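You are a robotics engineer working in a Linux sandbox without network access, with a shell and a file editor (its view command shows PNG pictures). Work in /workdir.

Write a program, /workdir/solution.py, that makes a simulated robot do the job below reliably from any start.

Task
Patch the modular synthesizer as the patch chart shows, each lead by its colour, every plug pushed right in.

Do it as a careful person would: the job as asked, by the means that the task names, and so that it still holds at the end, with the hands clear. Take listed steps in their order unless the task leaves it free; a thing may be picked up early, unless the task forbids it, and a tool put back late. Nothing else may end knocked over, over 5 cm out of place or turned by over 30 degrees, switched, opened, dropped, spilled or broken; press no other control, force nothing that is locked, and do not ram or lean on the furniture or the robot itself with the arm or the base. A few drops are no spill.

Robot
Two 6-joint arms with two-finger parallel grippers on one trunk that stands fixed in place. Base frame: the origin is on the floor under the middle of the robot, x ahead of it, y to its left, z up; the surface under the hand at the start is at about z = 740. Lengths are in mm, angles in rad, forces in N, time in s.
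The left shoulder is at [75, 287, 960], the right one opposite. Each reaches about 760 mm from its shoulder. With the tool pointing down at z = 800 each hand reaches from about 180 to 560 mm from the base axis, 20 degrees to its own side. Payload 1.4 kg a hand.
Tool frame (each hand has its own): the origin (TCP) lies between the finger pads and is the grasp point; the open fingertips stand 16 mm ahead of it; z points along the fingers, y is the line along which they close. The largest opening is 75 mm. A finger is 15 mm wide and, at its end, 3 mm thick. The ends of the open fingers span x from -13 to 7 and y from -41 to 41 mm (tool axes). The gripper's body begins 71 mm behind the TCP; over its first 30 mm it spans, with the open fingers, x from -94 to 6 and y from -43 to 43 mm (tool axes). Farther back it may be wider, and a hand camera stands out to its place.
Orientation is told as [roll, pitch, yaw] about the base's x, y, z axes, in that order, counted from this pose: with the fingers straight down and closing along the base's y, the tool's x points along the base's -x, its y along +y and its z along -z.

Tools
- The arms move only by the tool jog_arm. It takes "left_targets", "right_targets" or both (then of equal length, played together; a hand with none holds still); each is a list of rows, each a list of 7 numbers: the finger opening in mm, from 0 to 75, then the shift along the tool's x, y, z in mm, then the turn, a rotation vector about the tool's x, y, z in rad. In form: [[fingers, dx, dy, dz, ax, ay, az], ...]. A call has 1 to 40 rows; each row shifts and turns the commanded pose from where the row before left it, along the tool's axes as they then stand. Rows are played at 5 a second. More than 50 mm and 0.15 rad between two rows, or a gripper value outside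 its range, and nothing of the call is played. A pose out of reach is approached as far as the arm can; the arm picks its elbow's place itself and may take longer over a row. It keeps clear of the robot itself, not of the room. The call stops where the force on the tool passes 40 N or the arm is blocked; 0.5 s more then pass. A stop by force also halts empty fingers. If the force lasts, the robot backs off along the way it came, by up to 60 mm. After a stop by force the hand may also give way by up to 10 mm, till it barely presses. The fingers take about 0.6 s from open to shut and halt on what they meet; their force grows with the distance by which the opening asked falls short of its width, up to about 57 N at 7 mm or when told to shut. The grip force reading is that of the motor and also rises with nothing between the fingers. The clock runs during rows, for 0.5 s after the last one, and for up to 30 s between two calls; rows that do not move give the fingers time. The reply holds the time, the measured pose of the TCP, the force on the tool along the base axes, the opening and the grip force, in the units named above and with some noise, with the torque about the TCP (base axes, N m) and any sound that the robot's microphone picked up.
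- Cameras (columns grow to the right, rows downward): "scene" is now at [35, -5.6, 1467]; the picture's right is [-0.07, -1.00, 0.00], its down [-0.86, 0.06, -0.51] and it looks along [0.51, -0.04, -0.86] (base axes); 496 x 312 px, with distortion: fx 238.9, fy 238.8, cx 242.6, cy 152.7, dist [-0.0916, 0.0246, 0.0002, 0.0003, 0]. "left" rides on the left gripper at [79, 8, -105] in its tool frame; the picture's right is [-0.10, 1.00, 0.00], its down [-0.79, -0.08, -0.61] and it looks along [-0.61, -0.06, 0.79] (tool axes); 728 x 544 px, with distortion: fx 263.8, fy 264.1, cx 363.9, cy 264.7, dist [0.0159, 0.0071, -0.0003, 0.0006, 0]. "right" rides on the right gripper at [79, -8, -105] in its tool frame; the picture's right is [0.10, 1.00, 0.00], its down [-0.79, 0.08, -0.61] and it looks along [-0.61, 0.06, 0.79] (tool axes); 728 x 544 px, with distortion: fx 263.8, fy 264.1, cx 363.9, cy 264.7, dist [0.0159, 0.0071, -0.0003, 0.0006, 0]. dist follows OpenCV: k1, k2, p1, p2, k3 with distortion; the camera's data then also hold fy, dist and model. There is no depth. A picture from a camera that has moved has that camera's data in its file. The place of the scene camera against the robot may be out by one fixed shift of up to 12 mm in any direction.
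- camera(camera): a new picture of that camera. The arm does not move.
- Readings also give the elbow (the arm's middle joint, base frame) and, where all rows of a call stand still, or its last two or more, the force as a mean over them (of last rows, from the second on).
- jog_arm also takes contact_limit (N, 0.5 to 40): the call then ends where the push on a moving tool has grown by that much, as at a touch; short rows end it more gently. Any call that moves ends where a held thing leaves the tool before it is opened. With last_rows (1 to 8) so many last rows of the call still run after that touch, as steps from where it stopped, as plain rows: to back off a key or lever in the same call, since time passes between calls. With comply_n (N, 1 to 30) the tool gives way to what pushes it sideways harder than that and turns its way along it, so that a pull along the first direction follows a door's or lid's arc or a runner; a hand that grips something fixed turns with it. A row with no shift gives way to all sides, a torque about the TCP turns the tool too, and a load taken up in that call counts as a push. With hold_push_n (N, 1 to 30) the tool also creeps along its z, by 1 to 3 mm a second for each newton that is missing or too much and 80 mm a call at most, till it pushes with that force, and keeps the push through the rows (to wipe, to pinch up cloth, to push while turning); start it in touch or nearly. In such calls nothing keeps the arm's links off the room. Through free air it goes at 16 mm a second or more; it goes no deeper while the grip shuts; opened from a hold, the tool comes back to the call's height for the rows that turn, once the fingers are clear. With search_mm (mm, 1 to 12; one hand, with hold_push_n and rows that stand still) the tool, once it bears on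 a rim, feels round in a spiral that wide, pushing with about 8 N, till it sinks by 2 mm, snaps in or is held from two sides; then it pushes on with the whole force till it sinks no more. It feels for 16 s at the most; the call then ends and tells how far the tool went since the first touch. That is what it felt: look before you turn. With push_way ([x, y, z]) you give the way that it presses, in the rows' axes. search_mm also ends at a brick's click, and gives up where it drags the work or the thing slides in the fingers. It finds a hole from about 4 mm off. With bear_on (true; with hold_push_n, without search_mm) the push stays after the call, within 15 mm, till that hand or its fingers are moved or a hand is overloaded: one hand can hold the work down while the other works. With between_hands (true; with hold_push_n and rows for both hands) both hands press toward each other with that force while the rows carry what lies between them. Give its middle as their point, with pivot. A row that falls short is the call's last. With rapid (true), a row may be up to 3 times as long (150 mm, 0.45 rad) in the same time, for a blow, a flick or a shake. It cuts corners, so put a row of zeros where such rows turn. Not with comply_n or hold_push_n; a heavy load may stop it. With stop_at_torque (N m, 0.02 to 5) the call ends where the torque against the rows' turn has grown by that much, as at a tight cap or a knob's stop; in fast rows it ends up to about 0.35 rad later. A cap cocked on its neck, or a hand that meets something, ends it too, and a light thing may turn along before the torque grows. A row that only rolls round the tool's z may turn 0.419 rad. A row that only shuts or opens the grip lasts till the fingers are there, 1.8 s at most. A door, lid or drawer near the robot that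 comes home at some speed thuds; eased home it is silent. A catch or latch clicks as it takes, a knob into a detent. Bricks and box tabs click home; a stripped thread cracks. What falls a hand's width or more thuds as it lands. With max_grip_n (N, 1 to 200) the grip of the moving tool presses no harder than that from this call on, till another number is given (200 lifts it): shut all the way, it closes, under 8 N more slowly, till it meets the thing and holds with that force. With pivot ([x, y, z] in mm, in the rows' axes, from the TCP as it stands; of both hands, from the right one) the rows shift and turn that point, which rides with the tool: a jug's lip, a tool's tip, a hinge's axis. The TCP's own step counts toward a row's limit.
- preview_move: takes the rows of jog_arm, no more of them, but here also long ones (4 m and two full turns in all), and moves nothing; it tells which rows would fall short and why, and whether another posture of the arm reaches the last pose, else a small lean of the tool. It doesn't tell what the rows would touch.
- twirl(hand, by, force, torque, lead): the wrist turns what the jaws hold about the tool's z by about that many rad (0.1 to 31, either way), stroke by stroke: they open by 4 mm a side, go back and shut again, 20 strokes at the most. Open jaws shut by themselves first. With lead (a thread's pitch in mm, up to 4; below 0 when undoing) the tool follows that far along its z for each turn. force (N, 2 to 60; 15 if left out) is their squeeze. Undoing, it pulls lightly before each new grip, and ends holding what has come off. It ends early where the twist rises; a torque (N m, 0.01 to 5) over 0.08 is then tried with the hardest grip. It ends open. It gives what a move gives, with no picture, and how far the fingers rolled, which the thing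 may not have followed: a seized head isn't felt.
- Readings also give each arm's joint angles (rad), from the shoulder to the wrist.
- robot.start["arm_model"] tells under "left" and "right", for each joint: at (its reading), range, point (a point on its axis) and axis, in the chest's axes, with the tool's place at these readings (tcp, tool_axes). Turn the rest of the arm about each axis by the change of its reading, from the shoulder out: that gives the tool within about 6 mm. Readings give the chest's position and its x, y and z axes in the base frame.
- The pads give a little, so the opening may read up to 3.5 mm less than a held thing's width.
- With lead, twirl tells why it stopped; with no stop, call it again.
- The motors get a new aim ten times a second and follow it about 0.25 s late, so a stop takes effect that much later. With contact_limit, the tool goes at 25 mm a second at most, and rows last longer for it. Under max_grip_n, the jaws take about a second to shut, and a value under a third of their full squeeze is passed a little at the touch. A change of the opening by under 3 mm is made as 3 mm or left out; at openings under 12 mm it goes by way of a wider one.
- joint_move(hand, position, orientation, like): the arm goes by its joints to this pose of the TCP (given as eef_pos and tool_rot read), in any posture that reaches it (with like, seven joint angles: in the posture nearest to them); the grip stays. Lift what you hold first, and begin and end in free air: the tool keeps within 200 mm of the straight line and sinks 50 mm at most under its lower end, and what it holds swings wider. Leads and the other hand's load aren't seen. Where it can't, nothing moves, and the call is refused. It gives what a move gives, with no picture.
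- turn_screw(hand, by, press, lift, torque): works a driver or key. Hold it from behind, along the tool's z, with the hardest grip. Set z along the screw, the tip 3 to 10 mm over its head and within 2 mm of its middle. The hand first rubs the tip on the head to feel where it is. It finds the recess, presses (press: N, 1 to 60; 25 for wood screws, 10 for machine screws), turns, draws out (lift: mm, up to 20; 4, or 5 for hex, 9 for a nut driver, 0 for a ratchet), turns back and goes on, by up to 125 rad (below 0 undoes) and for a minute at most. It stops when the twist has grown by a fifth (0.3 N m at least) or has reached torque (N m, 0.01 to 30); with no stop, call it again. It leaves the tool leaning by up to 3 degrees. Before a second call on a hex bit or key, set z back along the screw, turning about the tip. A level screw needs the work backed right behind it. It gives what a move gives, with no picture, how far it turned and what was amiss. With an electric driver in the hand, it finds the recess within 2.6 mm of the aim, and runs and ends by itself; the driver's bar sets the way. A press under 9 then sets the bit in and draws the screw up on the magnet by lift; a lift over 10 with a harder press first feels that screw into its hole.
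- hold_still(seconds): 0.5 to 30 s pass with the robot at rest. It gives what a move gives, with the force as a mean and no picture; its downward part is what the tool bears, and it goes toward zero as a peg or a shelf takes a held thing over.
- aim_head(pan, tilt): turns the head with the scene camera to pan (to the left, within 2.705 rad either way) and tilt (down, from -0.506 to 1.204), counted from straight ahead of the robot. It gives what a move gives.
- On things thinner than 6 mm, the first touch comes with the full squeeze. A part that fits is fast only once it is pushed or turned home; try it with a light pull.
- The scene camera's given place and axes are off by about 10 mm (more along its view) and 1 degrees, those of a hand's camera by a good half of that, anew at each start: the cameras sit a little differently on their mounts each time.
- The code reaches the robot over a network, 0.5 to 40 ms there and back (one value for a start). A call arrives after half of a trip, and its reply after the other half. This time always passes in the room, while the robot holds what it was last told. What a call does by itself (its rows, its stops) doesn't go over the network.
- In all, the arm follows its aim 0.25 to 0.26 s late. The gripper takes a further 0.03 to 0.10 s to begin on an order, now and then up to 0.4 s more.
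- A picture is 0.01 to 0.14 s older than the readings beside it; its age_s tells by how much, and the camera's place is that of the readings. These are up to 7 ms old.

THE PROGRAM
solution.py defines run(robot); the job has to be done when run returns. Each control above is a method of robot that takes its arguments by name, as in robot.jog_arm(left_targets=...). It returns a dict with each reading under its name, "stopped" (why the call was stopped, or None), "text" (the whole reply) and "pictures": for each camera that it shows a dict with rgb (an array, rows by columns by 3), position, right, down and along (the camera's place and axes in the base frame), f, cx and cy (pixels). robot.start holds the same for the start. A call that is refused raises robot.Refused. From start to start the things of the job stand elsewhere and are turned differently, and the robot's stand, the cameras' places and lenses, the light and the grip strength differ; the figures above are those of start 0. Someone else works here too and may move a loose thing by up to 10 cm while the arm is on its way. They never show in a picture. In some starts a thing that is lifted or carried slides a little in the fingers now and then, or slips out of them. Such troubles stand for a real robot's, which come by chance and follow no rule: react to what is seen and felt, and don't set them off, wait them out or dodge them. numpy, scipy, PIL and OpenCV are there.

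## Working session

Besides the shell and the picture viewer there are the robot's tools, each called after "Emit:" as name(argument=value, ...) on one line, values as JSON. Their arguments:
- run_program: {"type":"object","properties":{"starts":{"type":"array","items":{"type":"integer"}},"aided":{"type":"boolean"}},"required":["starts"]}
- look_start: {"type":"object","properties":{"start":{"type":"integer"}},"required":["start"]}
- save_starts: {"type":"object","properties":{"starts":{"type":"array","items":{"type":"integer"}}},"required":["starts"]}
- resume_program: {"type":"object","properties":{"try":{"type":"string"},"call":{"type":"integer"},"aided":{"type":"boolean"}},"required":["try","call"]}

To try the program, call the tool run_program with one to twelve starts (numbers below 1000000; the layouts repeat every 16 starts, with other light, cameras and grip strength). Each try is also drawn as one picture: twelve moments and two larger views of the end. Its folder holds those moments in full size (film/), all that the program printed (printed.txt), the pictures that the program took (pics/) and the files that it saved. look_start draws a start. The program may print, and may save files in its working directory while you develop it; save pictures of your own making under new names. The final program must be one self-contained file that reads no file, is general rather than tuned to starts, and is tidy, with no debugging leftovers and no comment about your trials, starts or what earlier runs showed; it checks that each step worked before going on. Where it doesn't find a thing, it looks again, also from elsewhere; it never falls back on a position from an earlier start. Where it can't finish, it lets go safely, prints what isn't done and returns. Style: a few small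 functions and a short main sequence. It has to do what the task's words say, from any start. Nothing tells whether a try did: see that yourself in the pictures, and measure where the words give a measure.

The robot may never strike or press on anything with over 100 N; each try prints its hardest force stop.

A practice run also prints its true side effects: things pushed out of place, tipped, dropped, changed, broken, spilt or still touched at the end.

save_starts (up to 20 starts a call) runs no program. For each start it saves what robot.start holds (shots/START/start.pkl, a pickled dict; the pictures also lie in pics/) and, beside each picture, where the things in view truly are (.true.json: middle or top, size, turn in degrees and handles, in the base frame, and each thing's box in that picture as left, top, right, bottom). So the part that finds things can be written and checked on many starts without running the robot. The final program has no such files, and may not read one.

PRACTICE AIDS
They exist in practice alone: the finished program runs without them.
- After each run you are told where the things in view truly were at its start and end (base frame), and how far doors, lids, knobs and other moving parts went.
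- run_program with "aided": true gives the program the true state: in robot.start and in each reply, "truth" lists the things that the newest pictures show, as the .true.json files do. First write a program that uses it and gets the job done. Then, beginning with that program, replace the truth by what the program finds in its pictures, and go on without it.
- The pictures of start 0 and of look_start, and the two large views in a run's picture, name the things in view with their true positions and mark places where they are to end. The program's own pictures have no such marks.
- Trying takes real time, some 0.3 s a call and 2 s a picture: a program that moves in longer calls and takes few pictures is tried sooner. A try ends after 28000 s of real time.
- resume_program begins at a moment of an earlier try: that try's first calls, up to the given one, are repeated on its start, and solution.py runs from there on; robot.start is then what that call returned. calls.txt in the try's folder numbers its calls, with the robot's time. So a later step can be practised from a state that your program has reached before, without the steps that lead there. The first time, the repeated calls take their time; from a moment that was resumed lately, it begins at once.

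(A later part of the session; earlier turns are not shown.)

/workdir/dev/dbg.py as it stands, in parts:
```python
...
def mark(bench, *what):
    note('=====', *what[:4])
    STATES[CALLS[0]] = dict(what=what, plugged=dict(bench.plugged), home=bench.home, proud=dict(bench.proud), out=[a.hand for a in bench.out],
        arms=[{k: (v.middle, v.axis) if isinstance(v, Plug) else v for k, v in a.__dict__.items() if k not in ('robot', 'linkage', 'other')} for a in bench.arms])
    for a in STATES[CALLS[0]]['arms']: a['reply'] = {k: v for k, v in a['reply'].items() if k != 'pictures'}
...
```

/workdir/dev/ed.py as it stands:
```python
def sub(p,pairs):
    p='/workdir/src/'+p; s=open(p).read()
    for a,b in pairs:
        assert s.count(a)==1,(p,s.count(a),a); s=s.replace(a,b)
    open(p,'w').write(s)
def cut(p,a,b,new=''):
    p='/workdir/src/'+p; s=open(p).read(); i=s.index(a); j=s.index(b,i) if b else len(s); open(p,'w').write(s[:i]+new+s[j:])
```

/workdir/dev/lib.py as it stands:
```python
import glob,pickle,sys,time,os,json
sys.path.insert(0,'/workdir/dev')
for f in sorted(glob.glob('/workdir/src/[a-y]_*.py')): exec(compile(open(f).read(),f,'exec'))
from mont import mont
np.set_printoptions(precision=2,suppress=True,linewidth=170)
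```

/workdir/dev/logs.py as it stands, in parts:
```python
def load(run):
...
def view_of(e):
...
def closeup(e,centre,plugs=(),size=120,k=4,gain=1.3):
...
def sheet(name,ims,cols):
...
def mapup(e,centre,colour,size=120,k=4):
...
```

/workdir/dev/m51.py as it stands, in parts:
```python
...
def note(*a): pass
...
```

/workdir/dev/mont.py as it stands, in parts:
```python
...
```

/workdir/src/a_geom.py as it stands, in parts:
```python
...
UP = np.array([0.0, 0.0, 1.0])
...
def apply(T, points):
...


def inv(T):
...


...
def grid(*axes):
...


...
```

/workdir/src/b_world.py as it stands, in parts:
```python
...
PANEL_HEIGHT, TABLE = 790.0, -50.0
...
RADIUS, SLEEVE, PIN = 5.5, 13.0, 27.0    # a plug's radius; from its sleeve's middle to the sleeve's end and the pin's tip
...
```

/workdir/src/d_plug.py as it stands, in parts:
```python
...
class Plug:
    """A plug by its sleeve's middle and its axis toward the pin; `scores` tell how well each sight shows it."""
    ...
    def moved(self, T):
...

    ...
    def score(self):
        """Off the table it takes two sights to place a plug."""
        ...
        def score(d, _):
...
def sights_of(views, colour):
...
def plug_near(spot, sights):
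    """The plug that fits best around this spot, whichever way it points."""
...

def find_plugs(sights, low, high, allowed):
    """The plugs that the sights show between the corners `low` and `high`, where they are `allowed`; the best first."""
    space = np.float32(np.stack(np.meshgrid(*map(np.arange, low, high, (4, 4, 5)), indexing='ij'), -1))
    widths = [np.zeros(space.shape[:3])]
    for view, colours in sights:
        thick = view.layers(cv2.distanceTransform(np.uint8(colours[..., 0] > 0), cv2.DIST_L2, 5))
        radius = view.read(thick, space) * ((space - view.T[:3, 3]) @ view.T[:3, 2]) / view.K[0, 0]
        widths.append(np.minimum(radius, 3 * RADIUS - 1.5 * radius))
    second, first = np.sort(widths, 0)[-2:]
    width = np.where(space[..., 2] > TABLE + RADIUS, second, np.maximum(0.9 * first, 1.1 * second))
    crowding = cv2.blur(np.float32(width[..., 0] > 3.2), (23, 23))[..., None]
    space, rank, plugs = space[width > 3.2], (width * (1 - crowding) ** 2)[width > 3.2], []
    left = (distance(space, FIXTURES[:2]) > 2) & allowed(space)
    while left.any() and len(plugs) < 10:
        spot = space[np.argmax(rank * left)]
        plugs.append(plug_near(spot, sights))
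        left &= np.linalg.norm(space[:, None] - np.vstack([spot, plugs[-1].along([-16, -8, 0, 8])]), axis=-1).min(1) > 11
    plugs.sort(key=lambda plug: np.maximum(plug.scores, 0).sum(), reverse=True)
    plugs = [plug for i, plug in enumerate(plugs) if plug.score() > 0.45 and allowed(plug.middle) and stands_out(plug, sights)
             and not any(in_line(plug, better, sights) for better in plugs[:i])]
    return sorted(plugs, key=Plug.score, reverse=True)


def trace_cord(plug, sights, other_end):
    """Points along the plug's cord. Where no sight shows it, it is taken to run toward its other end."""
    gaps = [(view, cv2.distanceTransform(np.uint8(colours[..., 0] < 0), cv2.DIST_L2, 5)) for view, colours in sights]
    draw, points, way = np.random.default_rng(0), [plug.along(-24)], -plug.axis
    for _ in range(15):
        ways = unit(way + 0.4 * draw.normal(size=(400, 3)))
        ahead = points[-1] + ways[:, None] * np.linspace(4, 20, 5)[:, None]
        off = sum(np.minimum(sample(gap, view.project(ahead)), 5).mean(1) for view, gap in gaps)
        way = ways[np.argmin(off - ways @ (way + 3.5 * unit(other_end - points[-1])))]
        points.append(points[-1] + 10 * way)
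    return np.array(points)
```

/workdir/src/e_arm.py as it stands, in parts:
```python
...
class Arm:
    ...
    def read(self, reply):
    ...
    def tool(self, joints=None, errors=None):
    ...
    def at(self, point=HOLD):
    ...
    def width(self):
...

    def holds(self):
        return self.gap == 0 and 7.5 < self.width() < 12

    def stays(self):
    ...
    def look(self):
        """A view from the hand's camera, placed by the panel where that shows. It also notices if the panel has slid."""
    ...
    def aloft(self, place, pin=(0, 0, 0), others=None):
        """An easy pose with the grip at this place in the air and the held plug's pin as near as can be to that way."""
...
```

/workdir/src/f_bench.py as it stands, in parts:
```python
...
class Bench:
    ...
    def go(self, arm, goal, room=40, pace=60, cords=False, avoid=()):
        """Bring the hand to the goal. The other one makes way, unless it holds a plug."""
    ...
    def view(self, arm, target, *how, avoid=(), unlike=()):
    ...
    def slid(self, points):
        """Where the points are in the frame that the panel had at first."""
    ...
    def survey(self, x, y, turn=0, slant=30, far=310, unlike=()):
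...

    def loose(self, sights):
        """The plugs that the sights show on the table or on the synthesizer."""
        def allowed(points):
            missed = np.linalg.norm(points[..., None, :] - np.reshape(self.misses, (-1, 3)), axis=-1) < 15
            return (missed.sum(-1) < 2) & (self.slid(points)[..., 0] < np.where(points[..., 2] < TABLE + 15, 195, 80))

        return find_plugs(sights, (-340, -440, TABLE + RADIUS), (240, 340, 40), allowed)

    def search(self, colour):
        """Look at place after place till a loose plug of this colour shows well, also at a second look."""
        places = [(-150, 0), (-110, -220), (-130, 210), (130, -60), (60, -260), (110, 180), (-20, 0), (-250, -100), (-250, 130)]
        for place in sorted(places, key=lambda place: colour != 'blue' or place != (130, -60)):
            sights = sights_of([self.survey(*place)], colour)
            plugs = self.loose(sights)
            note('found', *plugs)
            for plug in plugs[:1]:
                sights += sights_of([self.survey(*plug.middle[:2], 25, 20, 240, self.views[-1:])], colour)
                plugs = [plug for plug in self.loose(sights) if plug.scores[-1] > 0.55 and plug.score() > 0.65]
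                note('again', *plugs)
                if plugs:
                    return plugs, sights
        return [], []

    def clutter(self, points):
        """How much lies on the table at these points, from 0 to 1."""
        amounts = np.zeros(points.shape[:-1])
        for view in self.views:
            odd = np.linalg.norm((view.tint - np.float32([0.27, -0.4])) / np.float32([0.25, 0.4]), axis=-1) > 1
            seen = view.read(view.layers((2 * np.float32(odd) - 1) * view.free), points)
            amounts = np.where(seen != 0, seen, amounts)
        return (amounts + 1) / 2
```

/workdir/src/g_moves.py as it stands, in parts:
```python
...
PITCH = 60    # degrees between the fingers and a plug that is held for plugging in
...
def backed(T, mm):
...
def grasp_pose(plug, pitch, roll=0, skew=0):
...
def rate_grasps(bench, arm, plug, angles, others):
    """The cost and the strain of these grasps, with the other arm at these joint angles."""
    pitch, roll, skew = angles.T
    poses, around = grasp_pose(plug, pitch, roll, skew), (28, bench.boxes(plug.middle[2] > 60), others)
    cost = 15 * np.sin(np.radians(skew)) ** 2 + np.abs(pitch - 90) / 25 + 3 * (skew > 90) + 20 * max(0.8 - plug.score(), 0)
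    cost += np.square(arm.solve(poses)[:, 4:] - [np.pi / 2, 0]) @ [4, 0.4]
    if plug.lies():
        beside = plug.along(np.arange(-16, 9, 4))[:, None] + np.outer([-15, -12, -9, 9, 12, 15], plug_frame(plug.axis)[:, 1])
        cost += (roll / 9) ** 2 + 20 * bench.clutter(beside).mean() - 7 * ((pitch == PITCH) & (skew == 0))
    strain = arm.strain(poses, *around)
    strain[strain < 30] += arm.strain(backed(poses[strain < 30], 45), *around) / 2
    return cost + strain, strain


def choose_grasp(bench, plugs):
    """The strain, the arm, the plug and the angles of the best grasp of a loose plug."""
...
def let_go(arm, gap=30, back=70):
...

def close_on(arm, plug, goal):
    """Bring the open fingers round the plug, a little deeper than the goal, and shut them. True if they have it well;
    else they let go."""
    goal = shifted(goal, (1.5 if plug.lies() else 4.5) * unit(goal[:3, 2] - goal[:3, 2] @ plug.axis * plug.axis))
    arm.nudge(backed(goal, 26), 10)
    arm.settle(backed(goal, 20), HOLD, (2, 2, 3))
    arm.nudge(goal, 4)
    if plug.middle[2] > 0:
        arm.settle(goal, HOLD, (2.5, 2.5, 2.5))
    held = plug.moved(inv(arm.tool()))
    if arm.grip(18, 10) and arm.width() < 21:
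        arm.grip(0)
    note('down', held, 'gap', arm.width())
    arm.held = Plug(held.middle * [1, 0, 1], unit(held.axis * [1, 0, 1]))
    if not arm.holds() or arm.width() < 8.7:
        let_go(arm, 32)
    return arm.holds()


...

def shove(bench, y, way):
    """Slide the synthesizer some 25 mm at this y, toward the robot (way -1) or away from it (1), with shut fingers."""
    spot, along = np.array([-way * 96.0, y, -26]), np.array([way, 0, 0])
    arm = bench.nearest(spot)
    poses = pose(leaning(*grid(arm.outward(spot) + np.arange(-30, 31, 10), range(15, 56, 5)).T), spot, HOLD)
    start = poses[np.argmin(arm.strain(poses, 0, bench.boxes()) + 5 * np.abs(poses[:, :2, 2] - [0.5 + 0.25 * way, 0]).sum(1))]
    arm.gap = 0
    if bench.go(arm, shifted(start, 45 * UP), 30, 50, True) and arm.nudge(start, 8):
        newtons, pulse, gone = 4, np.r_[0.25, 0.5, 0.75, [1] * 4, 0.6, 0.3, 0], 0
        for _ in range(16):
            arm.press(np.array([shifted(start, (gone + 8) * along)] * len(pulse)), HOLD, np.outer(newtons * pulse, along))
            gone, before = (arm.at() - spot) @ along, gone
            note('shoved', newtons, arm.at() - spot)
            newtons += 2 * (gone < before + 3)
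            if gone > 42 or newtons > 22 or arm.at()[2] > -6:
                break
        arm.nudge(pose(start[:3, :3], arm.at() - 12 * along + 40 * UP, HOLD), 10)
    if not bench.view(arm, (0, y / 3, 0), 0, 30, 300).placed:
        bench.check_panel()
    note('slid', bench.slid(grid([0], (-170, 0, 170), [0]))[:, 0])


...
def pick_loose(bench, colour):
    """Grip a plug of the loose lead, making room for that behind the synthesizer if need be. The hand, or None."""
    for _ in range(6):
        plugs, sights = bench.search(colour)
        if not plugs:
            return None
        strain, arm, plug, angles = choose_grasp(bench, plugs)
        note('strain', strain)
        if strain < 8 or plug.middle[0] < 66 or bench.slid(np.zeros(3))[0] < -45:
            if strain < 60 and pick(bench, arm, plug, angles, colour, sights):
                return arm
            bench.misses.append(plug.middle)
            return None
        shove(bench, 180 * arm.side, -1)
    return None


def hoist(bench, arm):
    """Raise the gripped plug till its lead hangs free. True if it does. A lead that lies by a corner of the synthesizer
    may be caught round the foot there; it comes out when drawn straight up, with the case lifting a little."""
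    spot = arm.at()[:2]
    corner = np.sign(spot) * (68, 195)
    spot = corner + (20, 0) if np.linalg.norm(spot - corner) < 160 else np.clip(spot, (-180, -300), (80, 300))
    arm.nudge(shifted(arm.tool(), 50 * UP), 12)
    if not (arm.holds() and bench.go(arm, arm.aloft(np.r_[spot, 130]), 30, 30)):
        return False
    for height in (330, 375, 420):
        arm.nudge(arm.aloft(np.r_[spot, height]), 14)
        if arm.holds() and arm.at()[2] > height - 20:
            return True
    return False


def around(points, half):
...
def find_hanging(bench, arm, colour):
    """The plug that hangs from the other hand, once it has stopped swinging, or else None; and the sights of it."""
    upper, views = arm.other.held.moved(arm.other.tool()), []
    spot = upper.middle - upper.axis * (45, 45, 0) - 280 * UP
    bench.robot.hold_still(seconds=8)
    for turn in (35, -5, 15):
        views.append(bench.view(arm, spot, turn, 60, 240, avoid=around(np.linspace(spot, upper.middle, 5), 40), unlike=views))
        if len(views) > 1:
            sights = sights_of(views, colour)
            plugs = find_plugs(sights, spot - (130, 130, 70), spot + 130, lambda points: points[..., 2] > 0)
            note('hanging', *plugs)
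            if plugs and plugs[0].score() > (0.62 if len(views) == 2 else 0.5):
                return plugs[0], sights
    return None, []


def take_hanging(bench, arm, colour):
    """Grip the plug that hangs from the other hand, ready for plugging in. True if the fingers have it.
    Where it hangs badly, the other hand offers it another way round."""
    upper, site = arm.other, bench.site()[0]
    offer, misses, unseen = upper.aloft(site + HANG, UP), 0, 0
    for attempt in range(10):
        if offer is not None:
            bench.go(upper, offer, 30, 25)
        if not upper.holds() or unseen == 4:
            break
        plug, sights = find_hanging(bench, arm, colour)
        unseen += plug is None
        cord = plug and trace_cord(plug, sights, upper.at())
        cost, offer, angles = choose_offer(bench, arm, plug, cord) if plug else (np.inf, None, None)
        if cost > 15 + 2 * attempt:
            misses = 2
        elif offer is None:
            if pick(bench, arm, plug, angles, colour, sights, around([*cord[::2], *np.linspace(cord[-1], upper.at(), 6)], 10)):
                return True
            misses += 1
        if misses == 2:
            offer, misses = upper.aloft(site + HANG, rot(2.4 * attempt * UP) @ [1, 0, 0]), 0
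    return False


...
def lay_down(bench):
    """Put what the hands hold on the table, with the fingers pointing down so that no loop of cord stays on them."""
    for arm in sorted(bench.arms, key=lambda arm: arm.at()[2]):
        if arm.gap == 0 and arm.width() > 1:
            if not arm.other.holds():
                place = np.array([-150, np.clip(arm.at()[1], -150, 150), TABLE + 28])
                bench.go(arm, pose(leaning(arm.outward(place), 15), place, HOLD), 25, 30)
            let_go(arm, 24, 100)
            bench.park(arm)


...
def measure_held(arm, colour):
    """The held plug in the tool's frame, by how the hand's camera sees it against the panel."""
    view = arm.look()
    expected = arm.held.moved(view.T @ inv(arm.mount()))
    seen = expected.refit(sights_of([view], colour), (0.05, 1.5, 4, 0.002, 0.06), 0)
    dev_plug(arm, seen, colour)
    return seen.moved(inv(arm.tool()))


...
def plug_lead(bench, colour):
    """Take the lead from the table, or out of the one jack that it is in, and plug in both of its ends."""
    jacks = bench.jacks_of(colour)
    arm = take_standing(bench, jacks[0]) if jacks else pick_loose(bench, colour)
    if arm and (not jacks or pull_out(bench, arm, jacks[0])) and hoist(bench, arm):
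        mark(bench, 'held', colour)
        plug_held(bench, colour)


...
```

View /workdir/v/a.png

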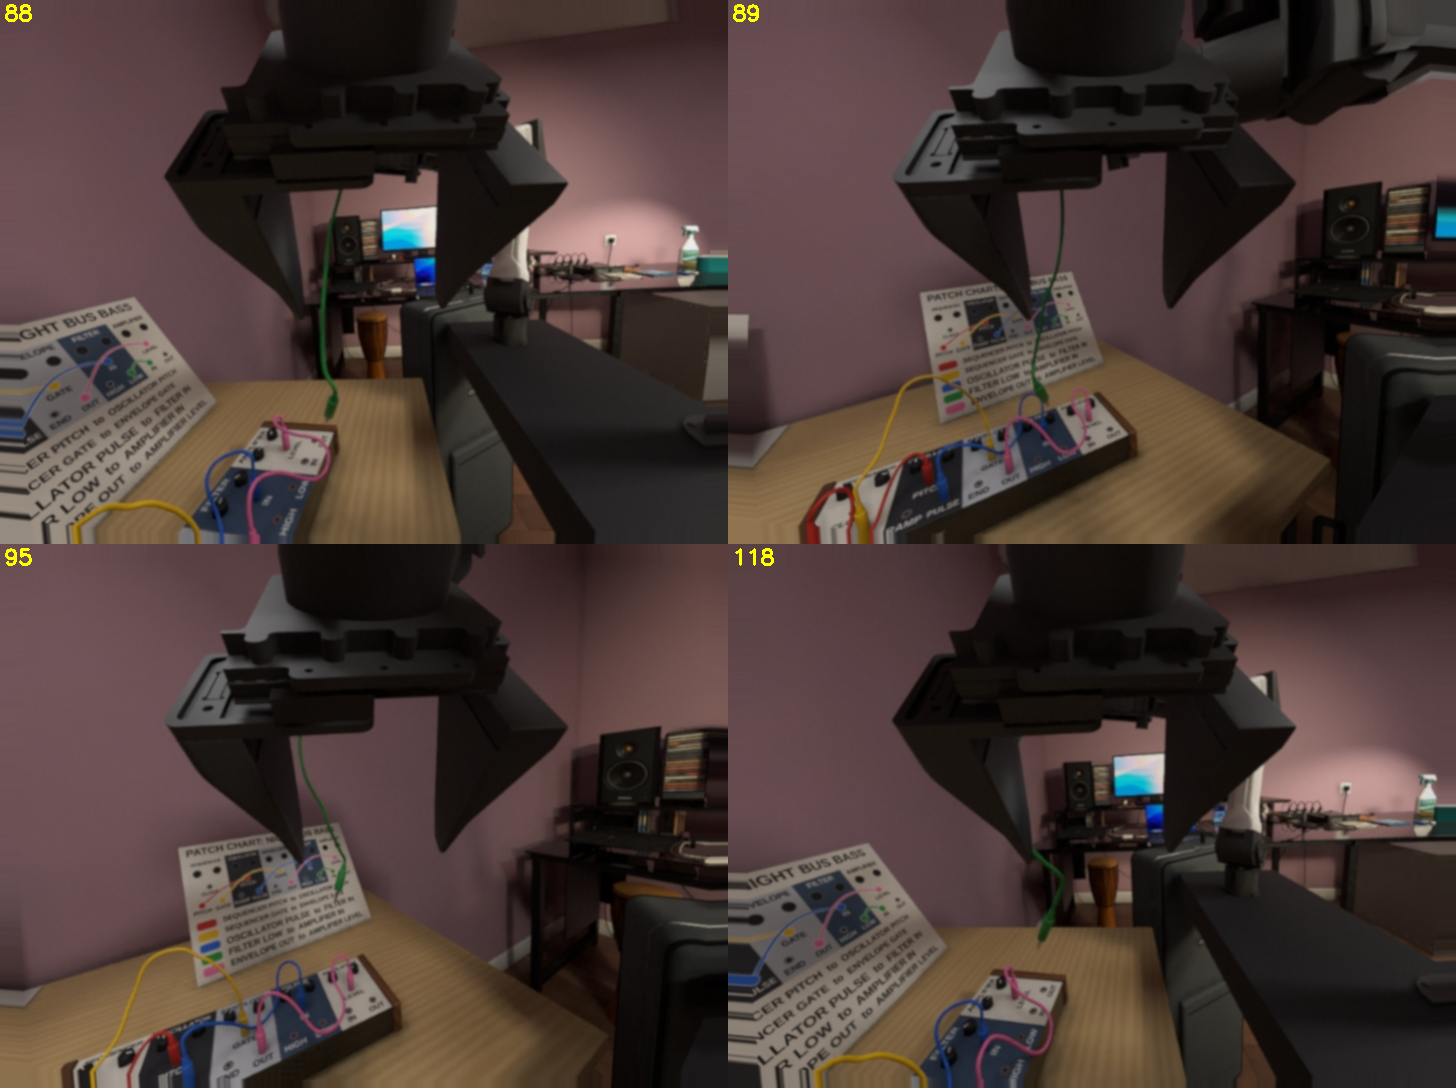

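```bash
cd /workdir && cat dev/hg.py; cat > dev/m52.py <<'EOF'
exec(open('/workdir/dev/lib.py').read()); exec(open('/workdir/dev/logs.py').read())
L=load('046_start38')
ims=[];maps=[]
for idx in ((88,89,90),(91,92,93),(118,119,120)):
    c=[np.array([t['centre'] for t in L[i]['truth'] if t['name']=='green plug']) for i in idx]
    P=[apply(inv(L[i]['panel']),x) for i,x in zip(idx,c) if len(x)][0]; p=P[np.argmin(P[:,2])]
    views=[view_of(L[i]) for i in idx]; S=sights_of(views,'green')
    print(idx,p,'dist',[round(np.linalg.norm(v.T[:3,3]-p)) for v in views])
    for n in (2,3):
        f=plug_near(p,S[:n]); print('   ',f.middle,f.axis,f.scores)
    for i in idx: ims.append(closeup(L[i],p,[],40,4)); maps.append(mapup(L[i],p,'green',40,4))
sheet('a.png',ims+maps,9)
EOF
python3 dev/m52.py
```

```text
# usage: hg.py run:call ...  the views of the hanging plug for the grasp that closes at this call, with the traced cord
exec(open('/workdir/dev/lib.py').read()); exec(open('/workdir/dev/logs.py').read())
import re
def nums(s): return np.array([float(x) for x in s.split()])
ims=[]
for arg in sys.argv[1:]:
    run,call=arg.split(':'); L=load(run); looks=[]
    for l in open(f'/workdir/runs/{run}/notes.txt'):
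        if int(l[1:].split()[0])>int(call): break
        if '===== patch' in l: colour=l.split()[-1]
        m=re.search(r'look#(\d+)',l)
        if m: looks.append(int(m[1]))
        m=re.search(r'hanging P\(\[(.*?)\] \[(.*?)\] \[(.*?)\]',l)
        if m: k=len(m[3].split()); plug=Plug(nums(m[1]),unit(nums(m[2]))); idx=looks[-k:]
        m=re.search(r'close P\(\[(.*?)\] \[(.*?)\]',l)
        if m: seen=Plug(nums(m[1]),unit(nums(m[2]))); near=looks[-1]
    V=[view_of(L[i]) for i in idx]; cord=trace_cord(plug,sights_of(V,colour),np.array([-90,0,430.]))
    e=L[near]; V=V[-2:]+[view_of(e)]
    print(arg,'q',e['joints'],'cord in tool',apply(inv(e['tool']@pose(np.eye(3),49.5*UP)),cord[::3]).round().astype(int).tolist())
    for v in V:
        im=cv2.convertScaleAbs(v.rgb,alpha=1.6)
        for p in v.project(cord): cv2.circle(im,tuple(int(x) for x in p),1,(255,255,0),-1)
        cx,cy=v.project(cord[4]).astype(int); ims.append(cv2.copyMakeBorder(im,300,300,300,300,0)[cy+300-170:cy+300+170,cx+300-110:cx+300+110][::-1,::-1].copy())
sheet('a.png',ims,6)
(88, 89, 90) [-109.62  -59.1   140.62] dist [299, 333, 203]
    [-115.3   -59.28  146.23] [ 0.41 -0.33 -0.85] [0.37 0.5 ]
    [-114.66  -60.58  144.47] [ 0.38 -0.36 -0.85] [0.35 0.35 0.78]
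(91, 92, 93) [-132.17  -78.19  168.75] dist [292, 308, 214]
    [-127.79  -80.03  169.59] [-1.    0.08 -0.04] [0.04 0.55]
    [-137.51  -79.23  172.86] [ 0.37 -0.39 -0.85] [0.42 0.34 0.39]
(118, 119, 120) [-86.35 -80.62 162.17] dist [317, 351, 227]
    [-94.65 -80.88 166.65] [ 0.51 -0.06 -0.86] [0.48 0.42]
    [-92.46 -81.81 165.27] [ 0.44 -0.07 -0.89] [0.45 0.38 0.68]
```

View /workdir/v/a.png

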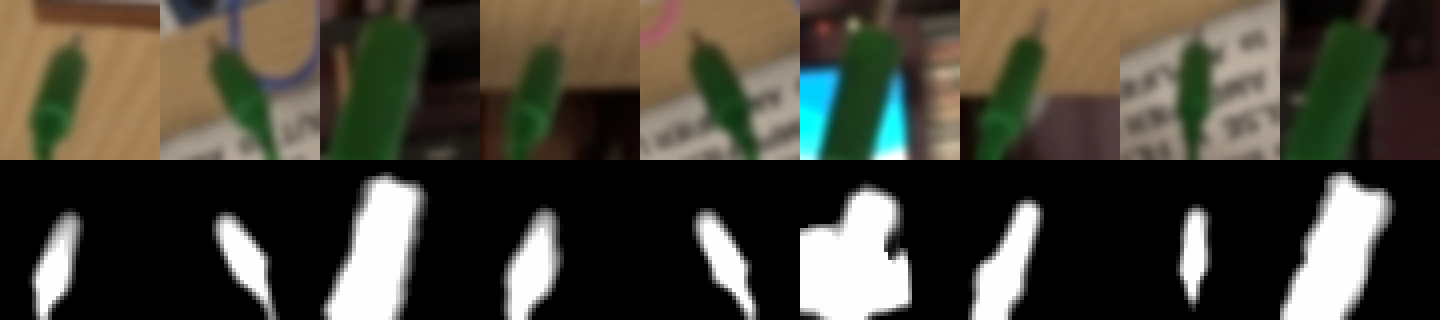

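```bash
cd /workdir && cat > /tmp/e.py <<'EOF'
exec(open('/workdir/dev/ed.py').read())
sub('d_plug.py',[
("def find_plugs(sights, low, high, allowed):","def find_plugs(sights, low, high, allowed, least):"),
('''where they are `allowed`; the best first."""''','''where they are `allowed`, and with the
    `least` score or more; the best first."""'''),
("plug.score() > 0.45 and allowed","plug.score() > least and allowed"),
('''def trace_cord(''','''def lying_cord(plug, sights):
    """Straight stretches of cord that all the sights show on the table near the plug, as if they were plugs."""
    points = plug.middle * [1, 1, 0] + grid(range(-130, 131, 2), range(-130, 131, 2), [TABLE + 2])
    points = points[np.min([view.read(colours, points[None])[0] for view, colours in sights], 0) > 0]
    stretches = []
    for point in points[np.linalg.norm(points - plug.middle, axis=1) > 60][::8]:
        near = points[np.linalg.norm(points - point, axis=1) < 16]
        _, spread, ways = np.linalg.svd(near - near.mean(0))
        if len(near) > 12 and spread[1] < 0.25 * spread[0]:
            stretches.append(Plug(near.mean(0) + (RADIUS - 2) * UP, ways[0], [1]))
    return stretches


def trace_cord(''')])
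sub('e_arm.py',[('''    def holds(self):
        return self.gap == 0 and 7.5 < self.width() < 12
''','''    def holds(self, widths=(7.5, 12)):
        """True if the fingers are shut on a plug, or on another thing of these widths."""
        return self.gap == 0 and widths[0] < self.width() < widths[1]
'''),
('''in the tool's frame


class Arm:''','''in the tool's frame
CORD, ANYTHING = (1, 5), (1, 75)     # the least and the most that the shut fingers read on these


class Arm:''')])
cut('f_bench.py','    def loose(self, sights):','    def clutter(','''    def loose(self, sights):
        """The plugs that the sights show on the table or on the synthesizer; those that were missed twice come last."""
        def allowed(points):
            return self.slid(points)[..., 0] < np.where(points[..., 2] < TABLE + 15, 195, 80)

        return sorted(find_plugs(sights, (-340, -440, TABLE + RADIUS), (240, 340, 40), allowed, 0.45), key=self.given_up)

    def given_up(self, plug):
        return sum(np.linalg.norm(plug.middle - miss) < 15 for miss in self.misses) >= 2

    def search(self, colour):
        """Look at place after place till loose plugs of this colour show well, also at a second look. Gives them,
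        the sights of them and True; or else the best of the doubtful plugs, its sights and False."""
        places = [(-150, 0), (-110, -220), (-130, 210), (130, -60), (60, -260), (110, 180), (-20, 0), (-250, -100), (-250, 130)]
        doubtful = []
        for place in sorted(places, key=lambda place: colour != 'blue' or place != (130, -60)):
            sights = sights_of([self.survey(*place)], colour)
            plugs = self.loose(sights)
            note('found', *plugs)
            for first in plugs[:1]:
                sights += sights_of([self.survey(*first.middle[:2], 25, 20, 240, self.views[-1:])], colour)
                plugs = [plug for plug in self.loose(sights) if plug.scores[-1] > 0.55 and plug.score() > 0.65 and not self.given_up(plug)]
                note('again', *plugs)
                if plugs:
                    return plugs, sights, True
                doubtful.append(([first], sights, False))
        return max(doubtful, key=lambda found: len(lying_cord(*found[0], found[1])), default=([], [], False))

''')
sub('g_moves.py',[
("- 7 * ((pitch == PITCH) & (skew == 0))","- 7 * ((pitch == PITCH) & (skew == 0) & (not bench.misses))"),
('''def close_on(arm, plug, goal):
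    """Bring the open fingers round the plug, a little deeper than the goal, and shut them. True if they have it well;
    else they let go."""''','''def close_on(arm, plug, goal, widths=(8.7, 12)):
    """Bring the open fingers round the plug, a little deeper than the goal, and shut them. True if they then read
    within these widths; else they let go."""'''),
('''    if not arm.holds() or arm.width() < 8.7:
        let_go(arm, 32)
    return arm.holds()
''','''    if not arm.holds(widths):
        let_go(arm, 32)
    return arm.holds(widths)
'''),
('''def shove(bench''','''def pick_cord(bench, stretches):
    """Grip one of these stretches of cord. The hand, or None."""
    if stretches:
        strain, arm, stretch, angles = choose_grasp(bench, stretches)
        note('cord', arm.hand, stretch, angles, strain)
        goal, arm.gap = grasp_pose(stretch, *angles), 30
        if strain < 20 and bench.go(arm, backed(goal, 45), 30, 50) and close_on(arm, stretch, goal, CORD):
            return arm
    return None


def shove(bench'''),
('''    """Grip a plug of the loose lead, making room for that behind the synthesizer if need be. The hand, or None."""''',
'''    """Grip a plug of the loose lead, making room for that behind the synthesizer if need be. A lead whose plugs lie too
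    badly is gripped by its cord, to be laid down afresh. The hand, or None."""'''),
('''        plugs, sights = bench.search(colour)
        if not plugs:
            return None
''','''        plugs, sights, sure = bench.search(colour)
        if not sure:
            bench.misses += [plug.middle for plug in plugs]
            return pick_cord(bench, [stretch for plug in plugs for stretch in lying_cord(plug, sights)])
'''),
("    if not (arm.holds() and bench.go(arm, arm.aloft(np.r_[spot, 130]), 30, 30)):","    if not (arm.holds(ANYTHING) and bench.go(arm, arm.aloft(np.r_[spot, 130]), 30, 30)):"),
("        if arm.holds() and arm.at()[2] > height - 20:","        if arm.holds(ANYTHING) and arm.at()[2] > height - 20:"),
("        if arm.gap == 0 and arm.width() > 1:","        if arm.holds(ANYTHING):"),
('''        mark(bench, 'held', colour)
''','''        bench.misses.clear()
        mark(bench, 'held', colour)
''')])
cut('g_moves.py','''    for turn in (35, -5, 15):''','''def take_hanging''','''    for turn, enough in ((35, 1), (-5, 0.62), (15, 0.5), (35, 0.35)):
        avoid = around(np.linspace(spot, upper.middle, 5), 40)
        sights += sights_of([bench.view(arm, spot, turn, 60, 240, avoid=avoid, unlike=[view for view, _ in sights[-2:]])], colour)
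        plugs = find_plugs(sights, spot - (130, 130, 70), spot + 130, lambda points: points[..., 2] > 0, 0.3)
        note('hanging', *plugs)
        if plugs and plugs[0].score() > enough:
            return plugs[0], sights
        spot = plugs[0].middle if plugs else spot
    return None, []


''')
sub('g_moves.py',[("    upper, views = arm.other.held.moved(arm.other.tool()), []","    upper, sights = arm.other.held.moved(arm.other.tool()), []")])
EOF
python3 /tmp/e.py && cat > dev/m53.py <<'EOF'
exec(open('/workdir/dev/lib.py').read()); exec(open('/workdir/dev/logs.py').read())
L=load('046_start40')
for idx,c in (((71,72),[-204.6,158.2,-44.5]),((73,74),[-204.8,159.9,-44.5]),((80,81),[-204.2,159.2,-44.5])):
    S=sights_of([view_of(L[i]) for i in idx],'green'); t=time.time()
    st=lying_cord(Plug(np.array(c),UP),S); print(len(st),time.time()-t,[(p.middle.round().tolist(),p.axis.round(1).tolist()) for p in st[::3]])
L=load('046_start38')
for idx in ((88,89,90),(91,92,93),(118,119,120)):
    S=sights_of([view_of(L[i]) for i in idx],'green'); spot=np.array([-90,-100,150])
    for n in (1,2,3):
        t=time.time(); P=find_plugs(S[:n], spot - (130, 130, 70), spot + 130, lambda points: points[..., 2] > 0, 0.3); print(idx[:n],round(time.time()-t,1),[(p.middle.round(),p.scores) for p in P])
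EOF
python3 dev/m53.py
```

```text
13 0.005473136901855469 [([-228.0, 35.0, -44.0], [-0.0, 1.0, 0.0]), ([-224.0, 62.0, -44.0], [0.1, 1.0, 0.0]), ([-190.0, 94.0, -44.0], [-0.1, 1.0, 0.0]), ([-186.0, 50.0, -44.0], [-0.1, 1.0, 0.0]), ([-186.0, 48.0, -44.0], [-0.1, 1.0, 0.0])]
12 0.004675626754760742 [([-227.0, 37.0, -44.0], [0.2, 1.0, 0.0]), ([-223.0, 56.0, -44.0], [-0.2, -1.0, -0.0]), ([-190.0, 88.0, -44.0], [0.1, -1.0, -0.0]), ([-188.0, 77.0, -44.0], [-0.1, 1.0, 0.0])]
11 0.004719257354736328 [([-227.0, 36.0, -44.0], [0.1, 1.0, 0.0]), ([-223.0, 64.0, -44.0], [0.1, 1.0, 0.0]), ([-189.0, 83.0, -44.0], [-0.1, 1.0, 0.0]), ([-188.0, 75.0, -44.0], [-0.1, 1.0, 0.0])]
(88,) 0.0 []
(88, 89) 0.2 [(array([-115.,  -59.,  146.]), array([0.37, 0.5 ]))]
(88, 89, 90) 0.5 [(array([-115.,  -61.,  144.]), array([0.35, 0.34, 0.78])), (array([-120.,  -56.,  152.]), array([0.29, 0.41, 0.32]))]
(91,) 0.0 []
(91, 92) 0.2 [(array([-140.,  -77.,  176.]), array([0.5 , 0.47]))]
(91, 92, 93) 0.5 [(array([-138.,  -79.,  173.]), array([0.42, 0.34, 0.39]))]
(118,) 0.0 []
(118, 119) 0.1 [(array([-95., -81., 167.]), array([0.49, 0.42]))]
(118, 119, 120) 1.3 [(array([-92., -82., 165.]), array([0.44, 0.36, 0.7 ])), (array([ -76., -191.,  188.]), array([0.34, 0.  , 0.35])), (array([ -82., -173.,  195.]), array([0.3 , 0.  , 0.38]))]
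```

```bash
cd /workdir && cat > /tmp/e.py <<'EOF'
exec(open('/workdir/dev/ed.py').read())
cut('g_moves.py','''    spot = upper.middle - upper.axis''','''def take_hanging''','''    spot = expected = upper.middle - upper.axis * (45, 45, 0) - 280 * UP
    bench.robot.hold_still(seconds=8)
    for turn, enough in ((35, 1), (-5, 0.62), (15, 0.5), (35, 0.35)):
        avoid = around([*np.linspace(expected, upper.middle, 5), spot], 40)
        sights += sights_of([bench.view(arm, spot, turn, 60, 240, avoid=avoid, unlike=[view for view, _ in sights[-2:]])], colour)
        plugs = find_plugs(sights, expected - (130, 130, 70), expected + 130, lambda points: points[..., 2] > 0, 0.3)
        note('hanging', *plugs)
        if plugs and plugs[0].score() > enough:
            return plugs[0], sights
        spot = plugs[0].middle if plugs else expected
    return None, []


''')
EOF
python3 /tmp/e.py; python3 dev/s.py 046 62 43 32 41 44 34 36 37 39 47 | grep -v 'inspect st st st st st st st st st st $' | cut -c1-330 | grep -v -P '^ \d+ \w+: (f- )?[LR](\(\S+\))?\+? c\d+ g <\d+H> (SLID )?h\d+/\d+ o\d+ [LR]\+? c\d+ g <\d+I> (sw h\d+/\d+ o\d+ [LR]\+? c\d+ g <\d+I> )?t\d ! p1\d st <\d+II> t\d ! p1\d st $'
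```

```text
046_start62 SLID 
 29 red: L(105,12,192) c76 g <48H> h- h59/76 o7 R+ c88 g <63I> sw h68/88 o6 L+ c82 g <84I> t5 ! p14 st <102II> t6 t6 STOP:blocked@130 ! p14 st 
 134 red: g !pop pull hs5 t5 ! p14 st 
 164 yellow: L c87 g <182H> h71/87 o3 R c80 g <196I> sw h- h41/82 o7 L+ c71 g <222I> t4 ! p13 st <239II> t4 ! p15 st 
 256 yellow: g !pop pull t5 ! p14 st 
 285 blue: L(70,0,-12) c87 g <303H> h67/87 o4 R c84 g <321I> sw h48/57 h35/79 o7 L c81 g <345I> t4 ! p14 st <362II> t6 t5 ! p16 st 
 391 blue: g pull !pop pull hs58 t5 ! p15 st 
 429 blue: g pull !pop pull hs37 t4 ! p15 st 
 467 blue: g pull !pop pull hs13 t4 ! p15 st 
 501 pink: R(95,6,0) c72 g <522H> h77/71 o4 L c61 g <536I> sw h66/70 o4 R c86 g <557I> t4 ! p14 st <575II> t6 t6 t5 ! p17 st 
 614 pink: g pull pull !pop pull t4 ! p14 st 
 643 green: f- f- SLID L(110,0,0) c68 g <664H> SLID h- h45/58 h- h- h60/85 h85/69 o503>11 h80/74 o5 R+ c83 g <709I> sw h- h46/84 h- h21/82 o12>9 STOP:arm@742 h58/89 h87/53 o7 L c85 g <756I> t4 STOP:blocked@774 ! p14 st <778II> t3 ! p14 st 
 792 inspect SLID st st st1:1.2/0.6 st st st st7:2.1/0.7 st st14:0.4/0.5 st st 
 806 pink: g STOP:blocked@823 p0 st 
 827 inspect st st st st4:1.2/0.6 st st st7:1.3/0.8 st st st st 
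 844 end 2586s 10
046_start43 
 29 red: R(80,0,-12) c75 g <48H> h82/64 o4 L c89 g <63I> sw h- h65/84 o12>10 h51/65 h64/82 o5 R c85 g <94I> t6 ! p14 st <112II> t4 ! p13 st g p0 st 
 144 yellow: a- f- L c90 g <169H> h69/75 o5 R+ c77 g <183I> t6 ! p12 st <201II> t3 ! p14 st 
 218 blue: R(100,12,-12) c64 g <236H> h- h47/83 h- h53/55 o7 L c79 g <262I> sw h83/69 o5 R c86 g <285I> t4 ! p13 st <302II> t4 ! p14 st 
 320 pink: R(90,0,0) c70 g <338H> h79/69 o4 L c88 g <351I> sw h88/82 o4 R+ c90 g <371I> t5 ! p13 st <389II> t4 ! p14 st g p1 st 
 423 green: L(90,0,0) c79 g <441H> h76/80 o2 R c86 g <457I> sw h85/53 h52/78 o4 L+ c63 g <481I> t6 t4 ! p15 st <511II> t4 ! p12 st 
 529 inspect st st st st st8:1.8/0.5 st st st st st st 
 545 end 1704s 10
046_start32 
 94 yellow: L c91 g <112H> h82/83 o1 R c72 g <129I> t4 ! p14 st <147II> t3 ! p14 st1:0.4/0.5 
 163 blue: s58 SLID slid[-26.3,-14.,,-1.7] R(125,18,-12) c60 g <206H> h60/65 h59/80 o5 L c85 g <222I> sw h68/55 h41/84 o6 R c81 g <244I> t5 ! p14 st <261II> t3 ! p15 st 
 457 inspect st st5:-1.2/0.5 st1:0.5/0.5 st st8:1.2/0.7 st st st11:-1.4/0.6 st st st 
 473 end 1418s 10
046_start41 
 29 red: a- R c91 g <52H> h84/83 o2 L+ c93 g <66I> t5 p9 ! p13 st <85II> t4 ! p15 st g p1 st 
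 187 blue: s81 SLID slid[-62.9,-35.3,-7.8] R(130,18,0) c56 g <232H> h- h84/85 o1 L c77 g <249I> sw h75/59 h45/87 o4 R c87 g <273I> t4 ! p14 st <290II> t5 ! p15 st SLID slid[-38.1,-20.5,-2.8] 
 391 green: L c94 g <410H> h84/90 o1 R c86 g <427I> t3 ! p14 st <444II> t3 ! p14 st12:-0.1/0.5 
 460 inspect st st st st st8:0.4/0.5 st st st st st10:0.4/0.5 st 
 477 end 1445s 10
046_start44 SLID 
 164 blue: s17 SLID slid[-32.9,-19.1,-5.2] R(130,12,-36) c60 g <206H> h76/81 o2 L c89 g <219I> sw h79/80 o2 R c87 g <240I> t5 ! p14 st <258II> t4 ! p15 st 
 276 pink: R(90,-30,0) c59 g <293H> h85/91 o8 L+ c82 g <306I> sw h79/71 o6 R c91 g <326I> t5 ! p15 st <345II> t4 ! p13 st g p0 st 
 442 inspect st st st st st st st st st st st 
 458 end 1389s 10
046_start34 
 29 red: R(100,0,-12) c68 g <46H> h89/82 o1 L c84 g <62I> sw h46/76 h52/55 o8 R c88 g <83I> t5 ! p15 st <102II> t5 ! p14 st 
 188 blue: R(135,6,0) c52 g <207H> h- h77/89 o2 L c80 g <222I> sw h72/77 o5 R c83 g <245I> t5 ! p13 st <264II> t6 ! p16 st 
 424 inspect st st st st st st st st st st st 
 440 end 1356s 10
046_start36 
 29 red: R(90,0,0) c73 g <47H> h86/72 o3 L c90 g <62I> sw h51/76 h70/92 o4 R c92 g <87I> t3 ! p13 st <103II> t4 ! p15 st 
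 187 blue: R(135,0,-12) c59 g <206H> h67/76 o4 L c86 g <221I> sw h71/72 o3 R c84 g <244I> t4 ! p15 st <261II> t6 t6 ! p14 st 
 291 pink: R(95,0,-12) c66 g <310H> h78/75 o2 L c80 g <324I> sw h88/63 o7 R c82 g <345I> t4 STOP:force@363 ! p15 st <367II> t3 ! p14 st 
 453 inspect st st st st st st st st11:6.9/0.5 st st st10:0.4/0.5 
 469 end 1394s 10
046_start37 
 29 red: a- a- R(110,0,0) c67 g <59H> SLID h60/87 h87/54 o6 L c90 g <75I> sw h- h- h52/63 h55/82 o14d9 R+ c90 g <110I> t5 ! p14 st <128II> t4 ! p12 st g p2 st 
 233 blue: R(110,12,-12) c67 g <252H> h- h74/87 o2 L c80 g <269I> sw h82/68 o6 R c89 g <291I> t5 ! p14 st <308II> t5 ! p14 st 
 485 inspect st st st st st8:1.2/0.6 st st st st st st 
 501 end 1559s 10
046_start39 
 29 red: a- R(90,0,0) c71 g <52H> h86/76 o7 L+ c87 g <65I> sw h- h32/81 o8 R c82 g <90I> t4 ! p14 st <108II> t4 STOP:blocked@125 p9 ! p14 st 
 130 yellow: L c87 g <149H> h- h67/73 o10 R+ c73 g <169I> t3 ! p15 st8:0.7/0.5 <186II> t3 ! p14 st 
 201 blue: R(130,12,-24) c59 g <220H> h65/75 o4 L c79 g <234I> sw h71/76 o3 R c68 g <256I> t5 ! p14 st <274II> t6 t6 t6 t6 t4 ! p15 st 
 491 inspect st st st st st8:1.3/0.6 st st st11:0.0/0.4 st st st10:0.4/0.4 
 507 end 1464s 10
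046_start47 
 29 red: R(100,0,0) c67 g <46H> h85/76 o2 L c80 g <60I> sw h- h15/80 o5 R c82 g <84I> t5 ! p13 st <102II> t3 ! p14 st g p0 st g p1 st 
 147 yellow: a- L c91 g <170H> h81/83 o1 R c72 g <186I> t5 ! p14 st <205II> t4 ! p13 st 
 220 blue: R(130,12,-24) c57 g <239H> h- h64/75 o4 L c83 g <258I> sw h76/68 o4 R c84 g <281I> t4 ! p15 st <297II> t5 ! p13 st 
 314 pink: R c82 g <333H> h79/78 o2 L c78 g <348I> t3 ! p13 st <365II> t6 t6 t6 t6 t6 t6 t6 t6 
 454 pink: g pull !pop pull <471H> h70/64 o4 L c84 g <485I> t4 ! p14 st <503II> t5 ! p13 st 
 520 green: L(90,0,0) c75 g <537H> h74/73 o3 R c85 g <551I> sw h85/75 o2 L c86 g <572I> t6 t6 t6 ! p15 st <614II> t6 ! p14 st10:0.4/0.5 
 634 inspect st st st st st st4:1.8/0.6 st st11:0.4/0.5 st st st 
 650 end 1833s 10
```

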